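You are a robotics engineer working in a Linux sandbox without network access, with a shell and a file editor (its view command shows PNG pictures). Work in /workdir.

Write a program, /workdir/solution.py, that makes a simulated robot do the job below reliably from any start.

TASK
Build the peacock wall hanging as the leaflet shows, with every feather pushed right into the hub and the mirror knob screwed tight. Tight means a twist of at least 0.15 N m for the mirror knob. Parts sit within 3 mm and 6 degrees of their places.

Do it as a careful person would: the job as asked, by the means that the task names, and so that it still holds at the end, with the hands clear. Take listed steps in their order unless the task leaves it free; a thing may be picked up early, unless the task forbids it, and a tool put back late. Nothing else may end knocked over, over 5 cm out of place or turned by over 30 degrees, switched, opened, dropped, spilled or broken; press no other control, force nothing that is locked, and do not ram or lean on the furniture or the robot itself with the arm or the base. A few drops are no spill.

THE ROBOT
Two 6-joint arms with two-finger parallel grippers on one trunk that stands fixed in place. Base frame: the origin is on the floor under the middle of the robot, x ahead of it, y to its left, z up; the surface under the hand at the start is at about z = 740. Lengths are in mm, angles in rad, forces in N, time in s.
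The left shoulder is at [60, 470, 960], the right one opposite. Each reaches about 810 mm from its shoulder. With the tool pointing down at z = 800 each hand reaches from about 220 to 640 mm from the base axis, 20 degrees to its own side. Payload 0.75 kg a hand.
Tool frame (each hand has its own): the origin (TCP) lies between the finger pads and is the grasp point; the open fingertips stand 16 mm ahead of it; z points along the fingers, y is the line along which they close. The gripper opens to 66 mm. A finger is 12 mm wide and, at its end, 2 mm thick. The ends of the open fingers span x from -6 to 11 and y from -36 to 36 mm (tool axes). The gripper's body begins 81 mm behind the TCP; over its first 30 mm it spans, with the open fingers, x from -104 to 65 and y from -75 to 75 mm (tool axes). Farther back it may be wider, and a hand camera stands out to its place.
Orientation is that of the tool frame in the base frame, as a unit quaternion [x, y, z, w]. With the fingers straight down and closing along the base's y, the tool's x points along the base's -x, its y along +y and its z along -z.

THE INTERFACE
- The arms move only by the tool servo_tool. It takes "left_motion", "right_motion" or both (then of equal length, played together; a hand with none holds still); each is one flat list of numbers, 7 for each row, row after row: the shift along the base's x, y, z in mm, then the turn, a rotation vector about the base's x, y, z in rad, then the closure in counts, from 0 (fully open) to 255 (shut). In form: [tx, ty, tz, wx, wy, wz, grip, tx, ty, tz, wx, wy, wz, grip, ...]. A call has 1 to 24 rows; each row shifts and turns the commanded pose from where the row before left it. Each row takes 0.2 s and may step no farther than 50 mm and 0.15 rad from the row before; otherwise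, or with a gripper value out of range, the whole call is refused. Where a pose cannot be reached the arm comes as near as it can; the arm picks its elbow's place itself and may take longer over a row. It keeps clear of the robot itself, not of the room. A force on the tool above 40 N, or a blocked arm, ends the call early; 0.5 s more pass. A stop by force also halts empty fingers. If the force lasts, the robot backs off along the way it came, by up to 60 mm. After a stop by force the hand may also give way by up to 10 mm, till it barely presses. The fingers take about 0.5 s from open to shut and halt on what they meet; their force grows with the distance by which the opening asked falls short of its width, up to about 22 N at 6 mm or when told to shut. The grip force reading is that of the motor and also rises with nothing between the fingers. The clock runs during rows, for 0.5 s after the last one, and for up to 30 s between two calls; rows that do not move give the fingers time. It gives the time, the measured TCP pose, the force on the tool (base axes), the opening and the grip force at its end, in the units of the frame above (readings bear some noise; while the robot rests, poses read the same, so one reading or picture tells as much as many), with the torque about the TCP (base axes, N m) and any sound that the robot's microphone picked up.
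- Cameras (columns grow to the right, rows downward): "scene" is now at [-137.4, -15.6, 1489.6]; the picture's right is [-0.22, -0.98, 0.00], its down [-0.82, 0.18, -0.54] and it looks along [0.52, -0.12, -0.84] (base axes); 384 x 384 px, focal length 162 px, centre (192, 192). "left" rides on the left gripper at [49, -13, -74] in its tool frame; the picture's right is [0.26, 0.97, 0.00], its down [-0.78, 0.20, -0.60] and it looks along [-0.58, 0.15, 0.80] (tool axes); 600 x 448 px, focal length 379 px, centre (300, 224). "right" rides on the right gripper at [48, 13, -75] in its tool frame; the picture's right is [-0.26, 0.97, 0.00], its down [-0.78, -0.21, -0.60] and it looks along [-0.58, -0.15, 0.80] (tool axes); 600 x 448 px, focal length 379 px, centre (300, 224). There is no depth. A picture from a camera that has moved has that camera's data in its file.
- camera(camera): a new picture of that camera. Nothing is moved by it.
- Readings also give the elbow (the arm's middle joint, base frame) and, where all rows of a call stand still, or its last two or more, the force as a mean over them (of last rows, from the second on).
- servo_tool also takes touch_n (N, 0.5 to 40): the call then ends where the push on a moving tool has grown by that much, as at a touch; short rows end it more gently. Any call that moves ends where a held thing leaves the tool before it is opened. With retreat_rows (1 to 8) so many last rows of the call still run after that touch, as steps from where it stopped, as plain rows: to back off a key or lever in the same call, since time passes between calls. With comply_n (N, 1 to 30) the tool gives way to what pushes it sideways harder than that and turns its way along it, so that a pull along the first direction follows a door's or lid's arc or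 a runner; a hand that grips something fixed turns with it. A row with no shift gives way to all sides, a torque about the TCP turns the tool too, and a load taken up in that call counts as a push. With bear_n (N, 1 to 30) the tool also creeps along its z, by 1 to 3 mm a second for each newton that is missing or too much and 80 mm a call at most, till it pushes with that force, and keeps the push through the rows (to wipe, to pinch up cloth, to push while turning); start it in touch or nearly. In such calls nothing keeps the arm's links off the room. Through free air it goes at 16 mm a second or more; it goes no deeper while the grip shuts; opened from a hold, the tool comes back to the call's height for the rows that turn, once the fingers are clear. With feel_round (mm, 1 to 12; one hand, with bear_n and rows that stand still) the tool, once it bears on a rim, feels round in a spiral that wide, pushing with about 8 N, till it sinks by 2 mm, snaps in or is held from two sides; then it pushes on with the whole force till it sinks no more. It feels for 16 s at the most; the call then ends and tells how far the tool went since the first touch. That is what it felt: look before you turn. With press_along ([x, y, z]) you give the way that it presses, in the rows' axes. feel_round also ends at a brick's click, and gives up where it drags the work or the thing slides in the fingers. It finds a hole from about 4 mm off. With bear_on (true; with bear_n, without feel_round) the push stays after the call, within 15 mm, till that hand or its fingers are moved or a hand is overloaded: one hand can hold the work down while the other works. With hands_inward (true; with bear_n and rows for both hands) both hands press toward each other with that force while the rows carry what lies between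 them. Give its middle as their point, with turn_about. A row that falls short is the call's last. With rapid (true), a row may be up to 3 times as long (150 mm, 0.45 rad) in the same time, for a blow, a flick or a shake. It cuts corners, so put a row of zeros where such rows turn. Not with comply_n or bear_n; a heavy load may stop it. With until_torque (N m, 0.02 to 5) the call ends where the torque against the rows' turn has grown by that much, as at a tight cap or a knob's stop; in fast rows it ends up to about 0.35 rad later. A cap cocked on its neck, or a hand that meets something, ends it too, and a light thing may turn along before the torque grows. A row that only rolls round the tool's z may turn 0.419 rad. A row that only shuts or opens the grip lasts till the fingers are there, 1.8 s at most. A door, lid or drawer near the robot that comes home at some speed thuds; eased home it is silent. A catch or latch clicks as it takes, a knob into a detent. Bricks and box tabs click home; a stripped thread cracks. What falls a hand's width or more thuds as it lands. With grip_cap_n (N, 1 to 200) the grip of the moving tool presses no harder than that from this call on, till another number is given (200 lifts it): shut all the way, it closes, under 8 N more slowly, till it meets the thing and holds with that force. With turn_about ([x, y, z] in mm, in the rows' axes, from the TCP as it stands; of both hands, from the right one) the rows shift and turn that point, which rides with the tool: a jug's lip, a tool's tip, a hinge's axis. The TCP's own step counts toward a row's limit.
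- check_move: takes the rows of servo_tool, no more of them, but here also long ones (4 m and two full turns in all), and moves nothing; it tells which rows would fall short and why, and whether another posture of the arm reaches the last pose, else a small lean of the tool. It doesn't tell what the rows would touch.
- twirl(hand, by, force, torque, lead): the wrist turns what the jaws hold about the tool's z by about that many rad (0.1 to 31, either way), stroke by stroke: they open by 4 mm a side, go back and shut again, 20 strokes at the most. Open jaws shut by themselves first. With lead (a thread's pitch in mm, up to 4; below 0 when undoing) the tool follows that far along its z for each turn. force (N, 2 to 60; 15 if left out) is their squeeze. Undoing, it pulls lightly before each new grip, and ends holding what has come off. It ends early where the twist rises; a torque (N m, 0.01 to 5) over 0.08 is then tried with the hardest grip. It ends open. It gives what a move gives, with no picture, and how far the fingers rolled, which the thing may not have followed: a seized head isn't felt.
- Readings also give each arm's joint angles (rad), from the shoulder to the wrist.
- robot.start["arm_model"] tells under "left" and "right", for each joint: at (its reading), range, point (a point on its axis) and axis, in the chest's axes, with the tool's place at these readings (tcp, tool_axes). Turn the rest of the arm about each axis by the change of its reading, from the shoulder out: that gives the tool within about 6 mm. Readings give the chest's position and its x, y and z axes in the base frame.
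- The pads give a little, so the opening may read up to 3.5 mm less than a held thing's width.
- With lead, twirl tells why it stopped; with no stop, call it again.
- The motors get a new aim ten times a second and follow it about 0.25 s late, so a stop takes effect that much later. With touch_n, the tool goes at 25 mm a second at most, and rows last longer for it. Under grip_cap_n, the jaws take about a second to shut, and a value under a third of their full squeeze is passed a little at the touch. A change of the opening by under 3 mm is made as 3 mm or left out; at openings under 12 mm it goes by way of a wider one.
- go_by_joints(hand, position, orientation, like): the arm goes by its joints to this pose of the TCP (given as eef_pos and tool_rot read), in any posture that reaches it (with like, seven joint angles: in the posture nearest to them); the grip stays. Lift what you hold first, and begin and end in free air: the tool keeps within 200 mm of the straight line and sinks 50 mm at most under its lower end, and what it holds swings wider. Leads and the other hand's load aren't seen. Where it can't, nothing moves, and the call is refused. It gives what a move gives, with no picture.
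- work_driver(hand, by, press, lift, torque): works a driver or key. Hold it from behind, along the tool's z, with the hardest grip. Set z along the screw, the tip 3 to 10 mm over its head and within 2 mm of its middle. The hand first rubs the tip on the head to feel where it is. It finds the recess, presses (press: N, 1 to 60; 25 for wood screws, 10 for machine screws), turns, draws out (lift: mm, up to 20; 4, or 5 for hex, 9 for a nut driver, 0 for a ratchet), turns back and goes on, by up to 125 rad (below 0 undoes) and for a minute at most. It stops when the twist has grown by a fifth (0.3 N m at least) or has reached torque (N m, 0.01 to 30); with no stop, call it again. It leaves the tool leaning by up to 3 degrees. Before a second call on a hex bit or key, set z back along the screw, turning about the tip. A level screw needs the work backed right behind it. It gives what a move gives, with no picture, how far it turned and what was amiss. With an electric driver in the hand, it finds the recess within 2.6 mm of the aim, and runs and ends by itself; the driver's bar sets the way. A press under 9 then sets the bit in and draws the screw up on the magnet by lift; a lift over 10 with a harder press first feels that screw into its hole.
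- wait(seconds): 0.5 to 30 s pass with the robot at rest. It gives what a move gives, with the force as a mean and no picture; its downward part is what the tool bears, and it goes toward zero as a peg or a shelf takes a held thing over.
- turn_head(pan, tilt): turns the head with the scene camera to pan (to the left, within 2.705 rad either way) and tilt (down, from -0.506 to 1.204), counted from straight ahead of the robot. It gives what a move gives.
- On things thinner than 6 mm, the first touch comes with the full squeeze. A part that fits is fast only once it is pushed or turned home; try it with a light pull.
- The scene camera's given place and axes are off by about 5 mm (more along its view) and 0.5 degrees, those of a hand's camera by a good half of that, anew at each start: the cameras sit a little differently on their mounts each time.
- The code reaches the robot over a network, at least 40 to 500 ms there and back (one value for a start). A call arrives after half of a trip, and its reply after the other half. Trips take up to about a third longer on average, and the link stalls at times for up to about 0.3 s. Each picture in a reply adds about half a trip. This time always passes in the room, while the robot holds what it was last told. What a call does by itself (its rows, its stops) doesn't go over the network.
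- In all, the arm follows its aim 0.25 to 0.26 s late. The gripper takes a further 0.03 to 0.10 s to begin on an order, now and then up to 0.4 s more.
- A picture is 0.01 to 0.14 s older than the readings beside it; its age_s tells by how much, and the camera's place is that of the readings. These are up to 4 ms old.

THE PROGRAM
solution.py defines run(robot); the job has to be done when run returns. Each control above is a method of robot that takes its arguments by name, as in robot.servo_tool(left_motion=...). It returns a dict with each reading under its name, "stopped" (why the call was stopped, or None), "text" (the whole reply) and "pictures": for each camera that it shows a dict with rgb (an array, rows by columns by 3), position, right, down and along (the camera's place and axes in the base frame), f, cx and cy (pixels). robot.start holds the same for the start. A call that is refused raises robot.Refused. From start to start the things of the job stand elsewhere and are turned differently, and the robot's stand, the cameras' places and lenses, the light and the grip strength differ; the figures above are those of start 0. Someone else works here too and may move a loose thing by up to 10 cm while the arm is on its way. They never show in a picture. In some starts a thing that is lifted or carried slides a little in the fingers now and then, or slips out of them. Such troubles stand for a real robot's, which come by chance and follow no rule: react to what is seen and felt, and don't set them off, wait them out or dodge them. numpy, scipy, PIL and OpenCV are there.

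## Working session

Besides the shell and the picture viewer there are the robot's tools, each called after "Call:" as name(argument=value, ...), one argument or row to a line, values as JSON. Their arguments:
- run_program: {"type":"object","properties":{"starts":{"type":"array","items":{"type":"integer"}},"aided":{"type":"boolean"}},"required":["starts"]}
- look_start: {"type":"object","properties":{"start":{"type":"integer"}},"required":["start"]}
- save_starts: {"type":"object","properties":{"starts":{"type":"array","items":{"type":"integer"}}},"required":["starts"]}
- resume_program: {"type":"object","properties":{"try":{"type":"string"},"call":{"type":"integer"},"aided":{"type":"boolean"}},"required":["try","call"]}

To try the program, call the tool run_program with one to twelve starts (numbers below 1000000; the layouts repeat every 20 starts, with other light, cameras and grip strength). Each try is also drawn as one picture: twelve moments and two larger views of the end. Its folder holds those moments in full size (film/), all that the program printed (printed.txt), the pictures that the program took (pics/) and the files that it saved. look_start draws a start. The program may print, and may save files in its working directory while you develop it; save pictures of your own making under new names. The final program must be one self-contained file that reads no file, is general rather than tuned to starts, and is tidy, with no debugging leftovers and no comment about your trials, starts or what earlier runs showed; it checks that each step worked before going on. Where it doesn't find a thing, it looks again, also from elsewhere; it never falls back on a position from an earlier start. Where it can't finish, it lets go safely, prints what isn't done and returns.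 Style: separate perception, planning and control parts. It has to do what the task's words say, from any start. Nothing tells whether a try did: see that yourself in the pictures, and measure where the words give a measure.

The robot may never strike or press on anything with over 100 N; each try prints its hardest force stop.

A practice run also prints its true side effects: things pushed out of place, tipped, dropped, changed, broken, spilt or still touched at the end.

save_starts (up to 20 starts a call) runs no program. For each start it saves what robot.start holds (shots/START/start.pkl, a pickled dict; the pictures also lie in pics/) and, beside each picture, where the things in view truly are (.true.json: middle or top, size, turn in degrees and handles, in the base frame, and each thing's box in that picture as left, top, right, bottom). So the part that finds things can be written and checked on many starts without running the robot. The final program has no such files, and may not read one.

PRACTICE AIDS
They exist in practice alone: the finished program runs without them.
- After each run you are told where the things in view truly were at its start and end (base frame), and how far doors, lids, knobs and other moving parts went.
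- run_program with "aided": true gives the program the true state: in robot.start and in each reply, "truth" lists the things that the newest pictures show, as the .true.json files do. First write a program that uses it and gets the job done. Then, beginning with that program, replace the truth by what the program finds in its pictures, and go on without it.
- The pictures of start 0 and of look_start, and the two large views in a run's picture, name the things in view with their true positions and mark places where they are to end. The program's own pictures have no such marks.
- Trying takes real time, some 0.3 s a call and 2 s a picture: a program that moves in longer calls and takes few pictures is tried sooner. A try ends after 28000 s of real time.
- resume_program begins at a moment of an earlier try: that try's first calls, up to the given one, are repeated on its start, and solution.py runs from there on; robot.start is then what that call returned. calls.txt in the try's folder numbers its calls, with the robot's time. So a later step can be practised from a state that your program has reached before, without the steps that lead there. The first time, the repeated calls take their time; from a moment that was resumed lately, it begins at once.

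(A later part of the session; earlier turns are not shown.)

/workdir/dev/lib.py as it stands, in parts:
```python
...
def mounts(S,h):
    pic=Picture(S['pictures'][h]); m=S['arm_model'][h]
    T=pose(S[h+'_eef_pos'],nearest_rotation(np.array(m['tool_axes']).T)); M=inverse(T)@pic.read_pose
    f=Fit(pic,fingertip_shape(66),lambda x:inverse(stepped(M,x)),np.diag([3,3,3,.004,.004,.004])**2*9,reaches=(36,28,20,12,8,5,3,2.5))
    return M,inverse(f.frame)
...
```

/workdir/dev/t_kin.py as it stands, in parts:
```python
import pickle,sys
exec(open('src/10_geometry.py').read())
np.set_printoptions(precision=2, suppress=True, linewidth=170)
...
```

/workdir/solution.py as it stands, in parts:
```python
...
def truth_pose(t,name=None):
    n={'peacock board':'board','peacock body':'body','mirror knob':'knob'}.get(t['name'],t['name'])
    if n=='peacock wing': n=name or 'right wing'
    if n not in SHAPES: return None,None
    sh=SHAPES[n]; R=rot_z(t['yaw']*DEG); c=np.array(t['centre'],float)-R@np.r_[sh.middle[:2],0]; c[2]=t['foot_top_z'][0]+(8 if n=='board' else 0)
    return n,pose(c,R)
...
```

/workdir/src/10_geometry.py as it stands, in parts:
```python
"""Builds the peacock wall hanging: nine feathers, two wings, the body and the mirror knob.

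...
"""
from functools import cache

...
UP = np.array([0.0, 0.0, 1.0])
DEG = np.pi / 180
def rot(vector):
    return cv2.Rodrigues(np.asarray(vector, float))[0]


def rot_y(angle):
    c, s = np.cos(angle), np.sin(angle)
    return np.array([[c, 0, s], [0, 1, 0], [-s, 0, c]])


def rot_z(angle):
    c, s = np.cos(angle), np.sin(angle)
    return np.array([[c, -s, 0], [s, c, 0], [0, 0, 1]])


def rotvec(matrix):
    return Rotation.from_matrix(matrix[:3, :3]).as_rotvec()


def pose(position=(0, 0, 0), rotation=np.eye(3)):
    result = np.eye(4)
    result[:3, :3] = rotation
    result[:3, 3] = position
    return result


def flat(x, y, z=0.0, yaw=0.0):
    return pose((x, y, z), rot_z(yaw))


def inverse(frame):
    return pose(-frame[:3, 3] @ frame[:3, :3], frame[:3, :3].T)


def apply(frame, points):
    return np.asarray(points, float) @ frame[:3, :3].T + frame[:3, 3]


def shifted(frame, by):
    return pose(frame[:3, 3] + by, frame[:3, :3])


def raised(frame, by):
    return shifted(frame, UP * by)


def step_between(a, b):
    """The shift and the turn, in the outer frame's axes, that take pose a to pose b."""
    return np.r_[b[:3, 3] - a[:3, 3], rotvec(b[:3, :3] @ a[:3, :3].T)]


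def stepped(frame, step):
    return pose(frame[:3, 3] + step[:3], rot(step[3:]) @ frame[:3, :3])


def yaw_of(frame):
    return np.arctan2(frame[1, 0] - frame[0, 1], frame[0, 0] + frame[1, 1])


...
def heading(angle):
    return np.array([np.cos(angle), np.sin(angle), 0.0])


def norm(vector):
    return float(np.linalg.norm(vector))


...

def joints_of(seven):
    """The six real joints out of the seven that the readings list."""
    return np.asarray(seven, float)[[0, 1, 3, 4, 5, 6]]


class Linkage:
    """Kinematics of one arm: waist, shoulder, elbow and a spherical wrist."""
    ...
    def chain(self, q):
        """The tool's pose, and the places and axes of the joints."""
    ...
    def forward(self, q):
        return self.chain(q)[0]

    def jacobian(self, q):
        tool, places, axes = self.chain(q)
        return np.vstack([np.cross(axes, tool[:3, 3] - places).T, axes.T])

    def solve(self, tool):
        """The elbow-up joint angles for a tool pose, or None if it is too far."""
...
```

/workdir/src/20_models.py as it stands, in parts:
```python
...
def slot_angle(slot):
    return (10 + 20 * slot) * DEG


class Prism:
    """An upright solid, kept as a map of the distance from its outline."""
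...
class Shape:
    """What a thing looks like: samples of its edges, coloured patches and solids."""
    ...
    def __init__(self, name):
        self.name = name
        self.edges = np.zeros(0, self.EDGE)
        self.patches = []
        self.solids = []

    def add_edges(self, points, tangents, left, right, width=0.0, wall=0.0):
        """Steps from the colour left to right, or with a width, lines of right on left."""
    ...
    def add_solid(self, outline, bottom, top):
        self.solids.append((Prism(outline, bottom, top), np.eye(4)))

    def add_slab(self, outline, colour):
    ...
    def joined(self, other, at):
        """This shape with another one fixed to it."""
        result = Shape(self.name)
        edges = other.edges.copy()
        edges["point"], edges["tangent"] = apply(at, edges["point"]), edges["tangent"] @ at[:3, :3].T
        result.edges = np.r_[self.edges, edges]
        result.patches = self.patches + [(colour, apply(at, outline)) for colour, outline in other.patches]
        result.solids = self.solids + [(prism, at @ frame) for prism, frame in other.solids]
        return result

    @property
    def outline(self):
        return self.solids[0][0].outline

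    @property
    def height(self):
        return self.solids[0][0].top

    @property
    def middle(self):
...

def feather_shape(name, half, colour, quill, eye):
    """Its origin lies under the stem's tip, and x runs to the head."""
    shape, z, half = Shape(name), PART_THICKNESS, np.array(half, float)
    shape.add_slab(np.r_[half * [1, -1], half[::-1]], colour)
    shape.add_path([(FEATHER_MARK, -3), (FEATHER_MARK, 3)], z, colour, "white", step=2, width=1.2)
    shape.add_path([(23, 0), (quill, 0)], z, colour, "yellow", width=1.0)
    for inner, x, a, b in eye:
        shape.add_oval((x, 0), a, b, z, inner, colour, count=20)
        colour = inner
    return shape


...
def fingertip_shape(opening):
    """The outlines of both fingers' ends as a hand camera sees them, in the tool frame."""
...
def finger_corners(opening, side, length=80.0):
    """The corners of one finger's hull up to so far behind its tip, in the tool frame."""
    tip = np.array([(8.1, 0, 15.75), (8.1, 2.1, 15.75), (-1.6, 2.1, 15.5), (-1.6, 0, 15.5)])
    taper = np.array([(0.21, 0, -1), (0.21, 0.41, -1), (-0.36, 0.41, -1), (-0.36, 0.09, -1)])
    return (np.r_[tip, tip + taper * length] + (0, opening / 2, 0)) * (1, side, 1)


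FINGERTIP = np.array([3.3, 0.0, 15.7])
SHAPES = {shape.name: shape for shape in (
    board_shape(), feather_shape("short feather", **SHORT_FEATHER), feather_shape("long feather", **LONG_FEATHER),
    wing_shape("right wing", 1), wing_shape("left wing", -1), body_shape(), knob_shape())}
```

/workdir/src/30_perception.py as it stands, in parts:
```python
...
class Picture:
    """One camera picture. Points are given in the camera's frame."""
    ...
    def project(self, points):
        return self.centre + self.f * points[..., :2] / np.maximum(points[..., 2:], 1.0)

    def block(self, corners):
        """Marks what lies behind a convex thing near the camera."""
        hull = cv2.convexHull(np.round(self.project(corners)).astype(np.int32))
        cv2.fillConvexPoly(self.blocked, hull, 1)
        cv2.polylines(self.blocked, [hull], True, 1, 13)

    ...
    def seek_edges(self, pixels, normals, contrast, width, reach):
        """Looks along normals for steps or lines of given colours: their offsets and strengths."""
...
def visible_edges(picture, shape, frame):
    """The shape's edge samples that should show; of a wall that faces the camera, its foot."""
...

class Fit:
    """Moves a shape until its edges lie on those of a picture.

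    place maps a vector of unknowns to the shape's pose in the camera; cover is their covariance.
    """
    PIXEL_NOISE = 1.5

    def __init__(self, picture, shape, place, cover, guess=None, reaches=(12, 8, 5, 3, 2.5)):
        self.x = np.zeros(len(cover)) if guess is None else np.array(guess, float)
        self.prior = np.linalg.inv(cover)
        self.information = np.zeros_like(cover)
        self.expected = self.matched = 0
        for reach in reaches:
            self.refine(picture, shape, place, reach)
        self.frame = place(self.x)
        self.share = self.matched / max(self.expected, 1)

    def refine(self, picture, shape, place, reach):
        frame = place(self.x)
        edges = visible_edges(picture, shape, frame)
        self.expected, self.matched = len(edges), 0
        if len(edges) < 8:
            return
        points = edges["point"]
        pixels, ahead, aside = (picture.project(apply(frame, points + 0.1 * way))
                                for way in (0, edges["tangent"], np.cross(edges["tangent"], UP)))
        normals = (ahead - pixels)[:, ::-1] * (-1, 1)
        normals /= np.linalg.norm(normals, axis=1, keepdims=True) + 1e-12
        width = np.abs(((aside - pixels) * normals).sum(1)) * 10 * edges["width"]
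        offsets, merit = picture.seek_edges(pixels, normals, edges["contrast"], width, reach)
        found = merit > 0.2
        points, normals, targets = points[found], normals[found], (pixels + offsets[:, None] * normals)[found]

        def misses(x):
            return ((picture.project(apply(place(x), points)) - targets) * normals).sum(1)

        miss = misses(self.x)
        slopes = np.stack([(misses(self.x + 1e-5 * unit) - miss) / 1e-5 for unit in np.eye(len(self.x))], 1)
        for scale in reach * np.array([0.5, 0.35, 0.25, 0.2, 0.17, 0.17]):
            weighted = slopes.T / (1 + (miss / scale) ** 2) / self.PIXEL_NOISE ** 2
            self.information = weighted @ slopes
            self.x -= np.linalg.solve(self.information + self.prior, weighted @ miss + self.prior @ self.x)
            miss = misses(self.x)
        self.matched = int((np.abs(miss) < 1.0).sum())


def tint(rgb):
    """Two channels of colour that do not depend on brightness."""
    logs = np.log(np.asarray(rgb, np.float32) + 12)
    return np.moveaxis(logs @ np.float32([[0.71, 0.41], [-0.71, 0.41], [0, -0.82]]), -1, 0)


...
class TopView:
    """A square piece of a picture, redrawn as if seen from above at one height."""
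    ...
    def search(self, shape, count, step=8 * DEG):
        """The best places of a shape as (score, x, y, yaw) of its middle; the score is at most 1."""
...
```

```bash
cd /workdir && python3 - <<'EOF'
s=open('src/20_models.py').read()
s=s.replace("""        self.patches = []
        self.solids = []
""","""        self.patches = []
        self.solids = []
        self.outline, self.middle = None, np.zeros(3)
""")
s=s.replace("""        self.solids.append((Prism(outline, bottom, top), np.eye(4)))
""","""        if not self.solids:
            self.outline = np.array(outline, float)
            self.middle = np.r_[(self.outline.min(0) + self.outline.max(0)) / 2, top]
        self.solids.append((Prism(outline, bottom, top), np.eye(4)))
""")
a=s.index("    @property\n    def outline"); b=s.index("def feather_shape")
s=s[:a].rstrip()+"\n\n\n"+s[b:]
s=s.replace("result = Shape(self.name)\n","result = copy(self)\n")
open('src/20_models.py','w').write(s)
s=open('src/10_geometry.py').read()
s=s.replace("from functools","from copy import copy\nfrom functools")
open('src/10_geometry.py','w').write(s)
s=open('src/30_perception.py').read()
a=s.index('class Fit:'); b=s.index('def tint')
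s=s[:a]+'''class Fit:
    """Moves a shape from a guessed pose in the camera until its edges lie on the picture's.

    doubt tells how far the guess may be off: shifts along and turns about the shape's axes.
    """
    PIXEL_NOISE = 1.5

    def __init__(self, picture, shape, guess, doubt, reaches=(12, 8, 5, 3, 2.5)):
        self.shape, self.guess, self.prior = shape, guess, np.diag(np.array(doubt, float) ** -2)
        self.twist, self.information = np.zeros(6), np.zeros((6, 6))
        self.expected = self.matched = 0
        for reach in reaches:
            self.refine(picture, reach)
        self.frame = self.twisted(self.twist)
        self.share = self.matched / max(self.expected, 1)

    def twisted(self, twist):
        turn, middle = rot(twist[3:]), self.shape.middle
        return self.guess @ pose(twist[:3] + middle - turn @ middle, turn)

    def twist_to(self, frame):
        change = inverse(self.guess) @ frame
        return np.r_[apply(change, self.shape.middle) - self.shape.middle, rotvec(change)]

    def refine(self, picture, reach):
        frame = self.twisted(self.twist)
        edges = visible_edges(picture, self.shape, frame)
        self.expected, self.matched = len(edges), 0
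        if len(edges) < 8:
            return
        points = edges["point"]
        pixels, ahead, aside = (picture.project(apply(frame, points + 0.1 * way))
                                for way in (0, edges["tangent"], np.cross(edges["tangent"], UP)))
        normals = (ahead - pixels)[:, ::-1] * (-1, 1)
        normals /= np.linalg.norm(normals, axis=1, keepdims=True) + 1e-12
        width = np.abs(((aside - pixels) * normals).sum(1)) * 10 * edges["width"]
        offsets, merit = picture.seek_edges(pixels, normals, edges["contrast"], width, reach)
        found = merit > 0.2
        points, normals, targets = points[found], normals[found], (pixels + offsets[:, None] * normals)[found]

        def misses(twist):
            return ((picture.project(apply(self.twisted(twist), points)) - targets) * normals).sum(1)

        miss, slopes = misses(self.twist), derivative(misses, self.twist)
        for scale in reach * np.array([0.5, 0.35, 0.25, 0.2, 0.17, 0.17]):
            weighted = slopes.T / (1 + (miss / scale) ** 2) / self.PIXEL_NOISE ** 2
            self.information = weighted @ slopes
            self.twist -= np.linalg.solve(self.information + self.prior, weighted @ miss + self.prior @ self.twist)
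            miss = misses(self.twist)
        self.matched = int((np.abs(miss) < 1.0).sum())


'''+s[b:]
s+='''class Belief:
    """Named groups of uncertain numbers with one common covariance."""

    def __init__(self):
        self.mean, self.cover, self.slots = np.zeros(0), np.zeros((0, 0)), {}

    def __getitem__(self, key):
        return self.mean[self.slots[key]]

    def reset(self, key, mean, doubt):
        if key not in self.slots:
            self.slots[key] = np.arange(len(mean)) + len(self.mean)
            self.mean, self.cover = np.pad(self.mean, (0, len(mean))), np.pad(self.cover, (0, len(mean)))
        slots = self.slots[key]
        self.mean[slots], self.cover[slots], self.cover[:, slots] = mean, 0, 0
        self.loosen(key, doubt)

    def loosen(self, key, doubt):
        self.cover[self.slots[key], self.slots[key]] += np.square(doubt)

    def update(self, keys, predict, fit, gate=np.inf):
        """Takes in a fit, whose pose predict tells from these groups, unless it surprises too much."""
        slots = np.concatenate([self.slots[key] for key in keys])
        cover = self.cover[np.ix_(slots, slots)]
        prior, change = np.linalg.inv(cover), np.zeros(len(slots))

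        def miss(by):
            return fit.twist_to(predict(self.mean[slots] + by)) - fit.twist

        for _ in range(4):
            slopes = derivative(miss, change)
            after = np.linalg.inv(prior + slopes.T @ fit.information @ slopes)
            change -= after @ (prior @ change + slopes.T @ (fit.information @ miss(change) - fit.prior @ fit.twist))
        if change @ prior @ change > gate:
            return False
        gain = self.cover[:, slots] @ prior
        self.mean = self.mean + gain @ change
        self.cover -= gain @ (cover - after) @ gain.T
        return True


class Thing:
    """Something that lies flat; the belief holds its x, y, z and yaw."""

    def __init__(self, belief, shape):
        self.belief, self.shape = belief, shape

    def put(self, place, doubt=(30, 30, 4, 0.3)):
        self.belief.reset(self, [*place[:3, 3], yaw_of(place)], doubt)
        return self

    def stirred(self, shift=3.0, turn=0.04):
        self.belief.loosen(self, (shift, shift, 0.05, turn))

    @property
    def place(self):
        return flat(*self.belief[self])

    @property
    def middle(self):
        return apply(self.place, self.shape.middle)


class Vision:
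    """Finds things with the hand cameras, and on the way learns how far the joints' readings are off."""
    JOINT_DOUBT = np.array([0.018, 0.012, 0.015, 0.05, 0.045, 0.045])
    JITTER = (0.2, 0.2, 0.2, 0.0012, 0.0012, 0.0012)

    def __init__(self, robot, arms):
        self.robot, self.arms, self.belief = robot, arms, Belief()
        self.mounts, self.last_joints = {}, {arm: arm.joints for arm in arms}
        for arm in arms:
            self.belief.reset(arm, np.zeros(6), self.JOINT_DOUBT)

    def shoot(self, arm):
        picture = Picture(self.robot.camera(camera=arm.side)["pictures"][arm.side])
        picture.arm, picture.joints = arm, arm.joints
        if arm not in self.mounts:
            self.mounts[arm] = self.measure_mount(picture)
        tool = inverse(self.mounts[arm])
        for side in (1, -1):
            picture.block(apply(tool, finger_corners(arm.opening, side)))
        self.belief.loosen(arm, 0.001 * np.sqrt(np.abs(arm.joints - self.last_joints[arm]).max()) * np.ones(6))
        self.belief.reset("jitter", np.zeros(6), self.JITTER)
        self.last_joints[arm] = arm.joints
        return picture

    @staticmethod
    def measure_mount(picture):
        """Where the camera sits on its hand, from how it sees the open fingers."""
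        given = inverse(picture.read_pose) @ picture.arm.linkage.forward(picture.joints)
        fit = Fit(picture, fingertip_shape(picture.arm.opening), given, (9, 9, 9, 0.008, 0.008, 0.008),
                  reaches=(36, 28, 20, 12, 8, 5, 3, 2.5))
        return inverse(fit.frame if fit.share > 0.6 else given)

    def camera(self, picture, errors=None):
        errors = np.r_[self.belief[picture.arm], self.belief["jitter"]] if errors is None else errors
        tool = stepped(picture.arm.linkage.forward(picture.joints + errors[:6]), errors[6:12])
        return tool @ self.mounts[picture.arm]

    def fit_lying(self, picture, shape, place, spread):
        """Fits a shape that lies flat within about spread of a place."""
        slots, slopes = self.belief.slots[picture.arm], picture.arm.linkage.jacobian(picture.joints)[3:5]
        tilt = np.sqrt(np.trace(slopes @ self.belief.cover[np.ix_(slots, slots)] @ slopes.T)) + 0.005
        guess = inverse(self.camera(picture)) @ place
        reach = np.clip(spread * picture.f / max(apply(guess, shape.middle)[2], 50), 5, 24)
        return Fit(picture, shape, guess, (spread, spread, 5, tilt, tilt, 0.1), np.geomspace(reach, 2.5, 5))

    def find(self, picture, shape, centre, half_size, count=4):
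        """Fits of a shape in a square round a point at the height of its top, the best one first."""
        camera, large = self.camera(picture), shape.name == "board"
        view = TopView(picture, camera, np.add(centre, UP * 10 * large), half_size, 3.0 if large else 2.0)
        fits = []
        for score, x, y, yaw in view.search(shape, count, (5 if large else 8) * DEG):
            if score > 0.25:
                fit = self.fit_lying(picture, shape, flat(x, y, centre[2], yaw) @ pose(-shape.middle), 9 if large else 5)
                fit.score, fit.place = score, camera @ fit.frame
                fits.append(fit)
        return sorted(fits, key=lambda fit: -fit.share * fit.matched)

    def learn(self, picture, thing, fit):
        """Takes in where a thing was seen; if that is far from where it lay, it has been moved."""
        def predict(values):
            return inverse(self.camera(picture, values[:12])) @ flat(*values[12:])

        keys = (picture.arm, "jitter", thing)
        if not self.belief.update(keys, predict, fit, gate=22):
            seen = self.camera(picture) @ fit.frame
            self.belief.update(keys, predict, fit) if False else None
            thing.put(flat(*seen[:2, 3], thing.place[2, 3], yaw_of(seen)))
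            self.belief.update(keys, predict, fit)
        for arm in self.arms:
            arm.offsets = self.belief[arm]

    def follow(self, picture, thing, roam=110):
        """Finds a thing where it is believed to be, or else up to roam from there."""
        fit = self.fit_lying(picture, thing.shape, thing.place, 4)
        if not convincing(fit, 0.7):
            fits = [fit, *self.find(picture, thing.shape, thing.middle, roam + 60)]
            fit = max(fits, key=lambda fit: fit.share * fit.matched)
        if convincing(fit):
            self.learn(picture, thing, fit)
        return fit if convincing(fit) else None

    def in_hand(self, picture, shape, grasp):
        """The pose of a held part in the tool frame, near the one given; the part then hides what is behind it."""
        mount = self.mounts[picture.arm]
        fits = [Fit(picture, shape, inverse(mount) @ shifted(grasp, (x, 0, 0)), (3, 3, 3, 0.06, 0.06, 0.08),
                    reaches=(20, 14, 9, 5, 3, 2.5)) for x in (0, -5, 5)]
        fit = max(fits, key=lambda fit: fit.matched)
        picture.solids = [(prism, fit.frame @ at) for prism, at in shape.solids]
        return mount @ fit.frame, fit


def convincing(fit, share=0.55):
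    return fit.share > share and fit.matched >= 25


'''
s=s.replace("            self.belief.update(keys, predict, fit) if False else None\n","")
open('src/30_perception.py','w').write(s)
s=open('src/10_geometry.py').read()
s=s.replace("def joints_of(",'''def derivative(function, at):
    value = function(at)
    return np.stack([(function(at + 1e-5 * unit) - value) / 1e-5 for unit in np.eye(len(at))], 1)


def joints_of(''')
open('src/10_geometry.py','w').write(s)
EOF
cat > src/50_control.py <<'EOF'
# ======================================================================================
# Control
# ======================================================================================

class Arm:
    """One arm. Its soft joints sag and stick, so every aim leads the wanted angles by that much."""
    STIFFNESS = np.array([80.0, 100.0, 120.0, 30.0, 30.0, 17.0]) * 1000

    def __init__(self, robot, side):
        self.robot, self.side, self.linkage = robot, side, Linkage(robot.start, side)
        self.offsets = np.zeros(6)
        self.closure = 0
        self.note(robot.start)
        self.aim, self.way, self.trim = self.joints, np.zeros(6), np.zeros(6)

    def note(self, reply):
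        self.reply = reply
        self.opening = reply[self.side + "_gripper_width"]
        read = pose(reply[self.side + "_eef_pos"], Rotation.from_quat(reply[self.side + "_tool_rot"]).as_matrix())
        self.joints, solved = joints_of(reply[self.side + "_joint angles"]), self.linkage.solve(read)
        if solved is not None and np.abs(solved - self.joints).max() < 0.02:
            self.joints = (self.joints + solved) / 2

    @property
    def tool(self):
        """Where the tool truly is."""
        return self.linkage.forward(self.joints + self.offsets)

    def joints_for(self, tool):
        return self.linkage.solve(tool) - self.offsets

    def lead(self, joints, way):
        """How far an aim has to lie beyond the joints for them to go on moving that way."""
        reach = norm((self.linkage.chain(joints)[1][3] - self.linkage.shoulder)[:2]) / 100
        sag = np.array([0, 2.8 - 4.9 * reach, -4.4 - 1.15 * reach, 0, 0, 0])
        play = np.array([4.0, 1.4 + 2.5 * reach, 7.5, 2.7, 2.0, 4.0])
        return (sag + way * play) / 1000

    def anchor(self):
        """Makes sure of where the robot is aiming, after something else than rows has moved it."""
        aim = self.joints + self.lead(self.joints, 0)
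        tool = self.linkage.forward(aim)
        self.note(self.robot.go_by_joints(hand=self.side, position=tool[:3, 3].tolist(),
                                          orientation=Rotation.from_matrix(tool[:3, :3]).as_quat().tolist(),
                                          like=np.insert(aim, 2, 0).tolist()))
        self.aim, self.way, self.trim = aim, np.zeros(6), np.zeros(6)

    def rows_to(self, aim):
        count = 1
        while True:
            tools = [self.linkage.forward(joints) for joints in np.linspace(self.aim, aim, count + 1)]
            steps = [step_between(a, b) for a, b in zip(tools, tools[1:])]
            if all(norm(step[:3]) < 48 and norm(step[3:]) < 0.145 for step in steps):
                self.aim = aim
                return [[*step, self.closure] for step in steps]
            count += 1

    def send(self, aims, **options):
        rows = [row for aim in aims for row in self.rows_to(aim)]
        for first in range(0, len(rows), 24):
            motion = np.ravel(rows[first:first + 24]).tolist()
            self.note(self.robot.servo_tool(**{self.side + "_motion": motion}, **options))
            if self.reply["stopped"] or "out of reach" in self.reply["text"]:
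                print("STOP", self.reply["stopped"], self.reply["text"][:200])
                return False
        return True

    def follow(self, path, force=None, learn=True):
        """Runs through joint angles; with a force, the tool bears that way while it does."""
        aims, last = [], self.joints
        for joints in path:
            self.way = np.where(np.abs(joints - last) > 0.0004, np.sign(joints - last), self.way)
            aims.append(joints + self.lead(joints, self.way) + self.trim + self.strain(joints, force))
            last = joints
        done = self.send(aims + aims[-1:])
        if done and learn and force is None:
            self.trim += np.clip(path[-1] - self.joints, -0.01, 0.01)
        return done

    def strain(self, joints, force):
        return 0 if force is None else self.linkage.jacobian(joints + self.offsets)[:3].T @ force / self.STIFFNESS

    def travel(self, tool):
        """A quick move through free air, straight in the joints."""
        goal = self.joints_for(tool)
        last = goal - (goal - self.joints) * min(1.0, 0.06 / np.abs(goal - self.joints).max())
        return self.follow([last, goal], learn=False)

    def glide(self, tool, speed=10.0, **options):
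        """A straight move of the tool, by speed mm a row."""
        start = self.tool
        step = step_between(start, tool)
        count = int(np.ceil(max(norm(step[:3]), 200 * norm(step[3:]), 0.1) / speed))
        return self.follow([self.joints_for(stepped(start, step * (i + 1) / count)) for i in range(count)], **options)

    def settle(self, tool, within=0.5):
        """Goes on correcting until the readings put the tool there."""
        for _ in range(6):
            miss = step_between(self.tool, tool)
            if norm(miss[:3]) < within and norm(miss[3:]) < within / 70:
                return True
            self.glide(tool)
        return False

    def push(self, force, rows=3):
        """Bears with a force from where the tool stands."""
        strain = self.strain(self.joints, force)
        self.way = np.sign(strain)
        aim = self.joints + self.lead(self.joints, self.way) + self.trim + strain
        return self.send(list(np.linspace(self.aim, aim, rows + 1)[1:]) + [aim])

    def rest(self):
        """Takes all strain off the joints."""
        self.way = np.zeros(6)
        return self.send([self.joints + self.lead(self.joints, 0) + self.trim])

    def grip(self, opening, **options):
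        self.closure = round(255 * (1 - opening / 66))
        self.send([self.aim] * 2, **options)


EOF
cat > exp/common.py <<'EOF'
import pickle
from PIL import Image
np.set_printoptions(precision=2, suppress=True, linewidth=190)
DOWN = np.diag([-1.0, 1.0, -1.0])
def downward(position, yaw): return pose(position, rot_z(yaw) @ DOWN)
def feasible(L,q):
    return q is not None and np.all(q>L.limits[:,0]+.06) and np.all(q<L.limits[:,1]-.06) and q[2]>.45 and q[4]>.3 and abs(q[3])<1.5
def truth_pose(t,name=None):
    n={'peacock board':'board','peacock body':'body','mirror knob':'knob'}.get(t['name'],t['name'])
    if n=='peacock wing': n=name or 'right wing'
    if n not in SHAPES: return None,None
    sh=SHAPES[n]; R=rot_z(t['yaw']*DEG); c=np.array(t['centre'],float)-R@np.r_[sh.middle[:2],0]; c[2]=t['foot_top_z'][0]+(8 if n=='board' else 0)
    return n,pose(c,R)
def desc(T): return '[%.1f %.1f %.1f | %.1f %.1f %.1f]'%(*T[:3,3],*(rotvec(T)/DEG))
def st(v): return '[%.1f %.1f %.1f | %.2f %.2f %.2f]'%(*v[:3],*(v[3:]/DEG))
def setup(robot):
    arms=[Arm(robot,h) for h in('left','right')]; V=Vision(robot,arms)
    for a in arms:
        a.anchor(); V.shoot(a); a.travel(downward((280,400*(1 if a.side=='left' else -1),950),0))
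    truth=[truth_pose(t) for t in robot.start['truth']]
    board=Thing(V.belief,SHAPES['board']).put([T for n,T in truth if n=='board'][0])
    return arms,V,truth,board
def calibrate(a,V,board):
    b=np.arctan2(*(board.place[:3,3]-a.linkage.shoulder)[1::-1])
    for d,z in((0,900),(1.3,850),(-1.3,850)):
        for back in np.arange(60,300,20):
            p=board.place[:3,3]-heading(b+d)*60-heading(b)*(back-60); p[2]=z; T=downward(p,b+d)
            if feasible(a.linkage,a.linkage.solve(T)): break
        a.travel(T); f=V.follow(V.shoot(a),board); print('cal',a.side,f and (f.matched,f.expected),a.offsets*1e3,desc(board.place))
def grip_frame(x,y,yaw,z=2.5,tilt=0):
    return flat(x,y,z,yaw)@pose((0,0,0),rot_y(tilt)@np.diag([1.,-1,-1]))@pose(-FINGERTIP)
def pick(a,V,thing,G,width):
    a.grip(66); T=thing.place@G
    a.travel(raised(a.tool,max(0,850-a.tool[2,3]))); a.travel(raised(T,85))
    a.glide(shifted(raised(T,40),T[:3,0]*12)); f=V.follow(V.shoot(a),thing); print('look',f and (f.matched,f.expected),desc(thing.place),a.offsets*1e3)
    a.closure=round(255*(1-(width+18)/66)); T=thing.place@G; a.glide(raised(T,14)); a.settle(raised(T,14),1); a.glide(T,5); a.settle(T,.7); print('at grasp',st(step_between(T,a.tool)))
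    a.grip(0); a.grip(0); print('w',a.opening,st(step_between(T,a.tool))); held=inverse(a.tool)@thing.place
    a.glide(raised(T,30),6); a.glide(raised(T,80),20)
    H,f=V.in_hand(V.shoot(a),thing.shape,held); print('in hand',f.matched,f.expected,st(step_between(held,H)),'vs plan',st(step_between(inverse(G),H)))
    return H
EOF
cat > exp/c.py <<'EOF'
def run(robot):
    (L,R),V,truth,board=setup(robot); calibrate(R,V,board)
    T=[T for n,T in truth if n=='short feather'][1]; sh=SHAPES['short feather']; fe=Thing(V.belief,sh).put(T)
    H=pick(R,V,fe,grip_frame(52,0,0),24); k=7
    def goal(r,z,pitch=0): return board.place@flat(0,0,0,slot_angle(k))@pose((r,0,z),rot_y(-pitch))@inverse(H)
    R.travel(raised(goal(60,0),80)); R.glide(goal(60,35))
    for z in(12,None):
        p=V.shoot(R); H,f=V.in_hand(p,sh,H); g=V.follow(p,board); print('hover',f.matched,f.expected,g and(g.matched,g.expected),desc(board.place),desc(H))
        if z: R.glide(goal(57,z,.02)); print(R.settle(goal(57,z,.02)))
    def state(tag):
        rel=inverse(board.place@flat(0,0,0,slot_angle(k)))@R.tool@H; print(tag,desc(rel),R.reply['right_ft_force'],R.opening)
    def seen(tag):
        nonlocal H
        board.stirred(); p=V.shoot(R); H,f=V.in_hand(p,sh,H); g=V.follow(p,board); print('   seen',f.matched,g and(g.matched,g.expected),desc(board.place),desc(H)); state('   ')
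    R.glide(goal(55,2,.02),4); R.settle(goal(55,2,.02),.4); state('low')
    R.glide(goal(55,0,.02),2,force=-UP*1.0); state('down'); seen('')
    for r in(48,42,36,32):
        R.glide(goal(r,0,.01),2,force=-UP*1.0); state('in %d'%r)
    seen('')
    e=-heading(yaw_of(board.place)+slot_angle(k))
    for F in(2,4,7):
        R.push(e*F-UP); state('push %d'%F); seen('')
    R.rest(); R.grip(40); R.glide(raised(R.tool,50)); R.grip(66); board.stirred(); p=V.shoot(R); V.follow(p,board); print(desc(board.place))
    f=V.fit_lying(p,sh,board.place@flat(0,0,0,slot_angle(k))@pose((36,0,0)),6); print(f.matched,desc(inverse(board.place@flat(0,0,0,slot_angle(k)))@V.camera(p)@f.frame))
EOF
cat src/*.py exp/common.py exp/c.py > solution.py; python3 -c "import solution"
```

```text
(no output)
```

Call:
run_program(
  starts=[0],
  aided=true,
)

```text
start 0: the program ran to its end; ended at 84 s after 62 calls; force stops 0; side effects: none; picture: runs/011_start0/film.png
truly, at the start (base frame, mm): peacock board middle [408.0, -76.0, 766.0], turned 9.0 degrees; long feather middle [252.0, 247.0, 750.0], turned -91.0 degrees; short feather middle [286.0, -267.0, 750.0], turned 167.0 degrees; long feather middle [310.0, 247.0, 750.0], turned -91.0 degrees; short feather middle [300.0, -322.0, 750.0], turned 0.0 degrees; long feather middle [368.0, 246.0, 750.0], turned -91.0 degrees; short feather middle [300.0, -378.0, 750.0], turned 0.0 degrees; long feather middle [426.0, 245.0, 750.0], turned -91.0 degrees; short feather middle [300.0, -434.0, 750.0], turned 0.0 degrees; long feather middle [645.0, 282.0, 745.0], turned -51.0 degrees; peacock wing middle [411.0, -301.0, 750.0], turned -90.0 degrees; peacock wing middle [499.0, -303.0, 750.0], turned -90.0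 degrees; peacock body middle [477.0, -417.0, 750.0], turned -90.0 degrees; mirror knob middle [374.0, -416.0, 752.0], turned -90.0 degrees; long feather tray middle [368.0, 246.0, 746.0], turned -91.0 degrees; peacock piece tray middle [400.0, -350.0, 746.0], turned -90.0 degrees
truly, at the end (base frame, mm): peacock board middle [412.0, -76.0, 766.0], turned 9.0 degrees; long feather middle [252.0, 247.0, 750.0], turned -91.0 degrees; long feather middle [310.0, 247.0, 750.0], turned -91.0 degrees; short feather middle [358.0, -97.0, 755.0], turned 159.0 degrees; long feather middle [368.0, 246.0, 750.0], turned -91.0 degrees; short feather middle [300.0, -378.0, 750.0], turned 0.0 degrees; long feather middle [426.0, 245.0, 750.0], turned -91.0 degrees; short feather middle [300.0, -434.0, 750.0], turned 0.0 degrees; long feather middle [645.0, 282.0, 745.0], turned -51.0 degrees; peacock wing middle [411.0, -301.0, 750.0], turned -90.0 degrees; peacock wing middle [499.0, -303.0, 750.0], turned -90.0 degrees; peacock body middle [477.0, -417.0, 750.0], turned -90.0 degrees; mirror knob middle [374.0, -416.0, 752.0], turned -90.0 degrees; long feather tray middle [368.0, 246.0, 746.0], turned -91.0 degrees; peacock piece tray middle [400.0, -350.0, 746.0], turned -90.0 degrees; peacock leaflet middle [691.0, 2.0, 873.0], turned -90.0 degrees
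cal right (235, 327) [  1.77   1.68   0.74 -42.3  -22.51  -1.56] [422.3 -126.7 748.8 | 0.0 0.0 8.1]
cal right (232, 342) [  1.76   2.29  -1.58 -41.8  -23.83   8.95] [423.2 -126.2 749.3 | 0.0 0.0 7.4]
cal right (293, 325) [  2.74   2.25  -3.97 -40.13 -19.13   1.93] [422.4 -126.3 749.9 | 0.0 0.0 7.7]
look (108, 115) [273.4 -326.0 744.9 | 0.0 0.0 -0.8] [  3.34   2.18  -3.92 -40.1  -19.03   1.89]
at grasp [-0.4 0.1 0.4 | -0.11 -0.01 0.15]
w 22.7 [-0.2 0.4 0.1 | 0.05 -0.24 0.05]
in hand 98 109 [0.4 0.0 -0.1 | 0.13 0.21 -0.63] vs plan [0.5 0.4 -0.2 | 0.08 -0.03 -0.58]
hover 97 109 (60, 77) [422.1 -126.1 749.6 | 0.0 0.0 7.8] [-48.1 4.6 18.4 | 179.8 -8.3 0.0]
False
hover 94 110 (57, 67) [422.2 -126.0 749.9 | 0.0 0.0 7.8] [-48.1 4.8 18.2 | 179.8 -8.5 0.2]
low [54.7 1.0 0.7 | 0.2 -0.9 0.1] [0.6, 1.5, 2.1] 22.4
down [54.7 1.1 -1.4 | 0.2 -1.5 -0.2] [-3.6, -5.4, 4.7] 22.4
   seen 90 (49, 54) [422.7 -126.4 750.0 | 0.0 0.0 7.7] [-48.1 5.2 16.6 | -179.7 9.2 -2.6]
    [55.2 0.5 0.1 | 0.4 0.0 0.3] [-3.6, -5.4, 4.7] 22.4
in 48 [54.5 -0.6 -0.8 | 0.5 -0.8 0.5] [-8.1, -6.8, 6.6] 22.4
in 42 [51.8 -2.6 -0.9 | 0.1 -1.1 0.6] [-6.9, -3.9, 6.5] 22.4
in 36 [51.5 -2.7 -1.5 | 0.2 -1.3 1.0] [-9.9, -4.3, 7.4] 22.4
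in 32 [51.5 -2.9 -1.7 | 0.4 -1.4 1.2] [-12.1, -6.6, 8.6] 22.4
   seen 90 (49, 54) [422.6 -125.9 750.1 | 0.0 0.0 7.7] [-48.0 5.1 15.1 | 179.5 -9.1 4.6]
    [51.4 -2.3 -0.1 | 0.2 -0.1 1.1] [-12.1, -6.6, 8.6] 22.4
push 2 [51.1 -2.3 -0.0 | 0.3 -0.1 1.1] [-0.6, 2.3, 10.9] 22.4
   seen 90 (49, 54) [422.8 -126.1 750.2 | 0.0 0.0 7.7] [-48.0 5.1 15.0 | 179.5 -9.0 4.8]
    [51.4 -2.3 0.1 | 0.2 -0.0 1.1] [-0.6, 2.3, 10.9] 22.4
push 4 [50.6 -2.9 0.4 | 0.3 0.2 1.3] [-10.6, -7.3, 6.6] 22.4
   seen 91 (49, 54) [423.6 -125.6 750.2 | 0.0 0.0 7.7] [-47.9 5.0 15.3 | 179.6 -8.9 4.2]
    [51.2 -2.2 0.1 | 0.4 -0.2 1.2] [-10.6, -7.3, 6.6] 22.4
push 7 [28.4 -0.0 1.5 | -0.2 1.3 0.1] [-5.7, -5.3, 2.5] 22.4
   seen 86 (49, 50) [426.7 -125.8 749.9 | 0.0 0.0 8.0] [-47.3 5.8 15.4 | -179.6 10.3 -3.5]
    [31.8 -0.1 1.2 | -0.1 0.9 0.7] [-5.7, -5.3, 2.5] 22.4
[425.6 -125.4 750.0 | 0.0 0.0 8.3]
104 [32.1 0.6 -0.6 | 0.0 -0.0 -0.3]
```

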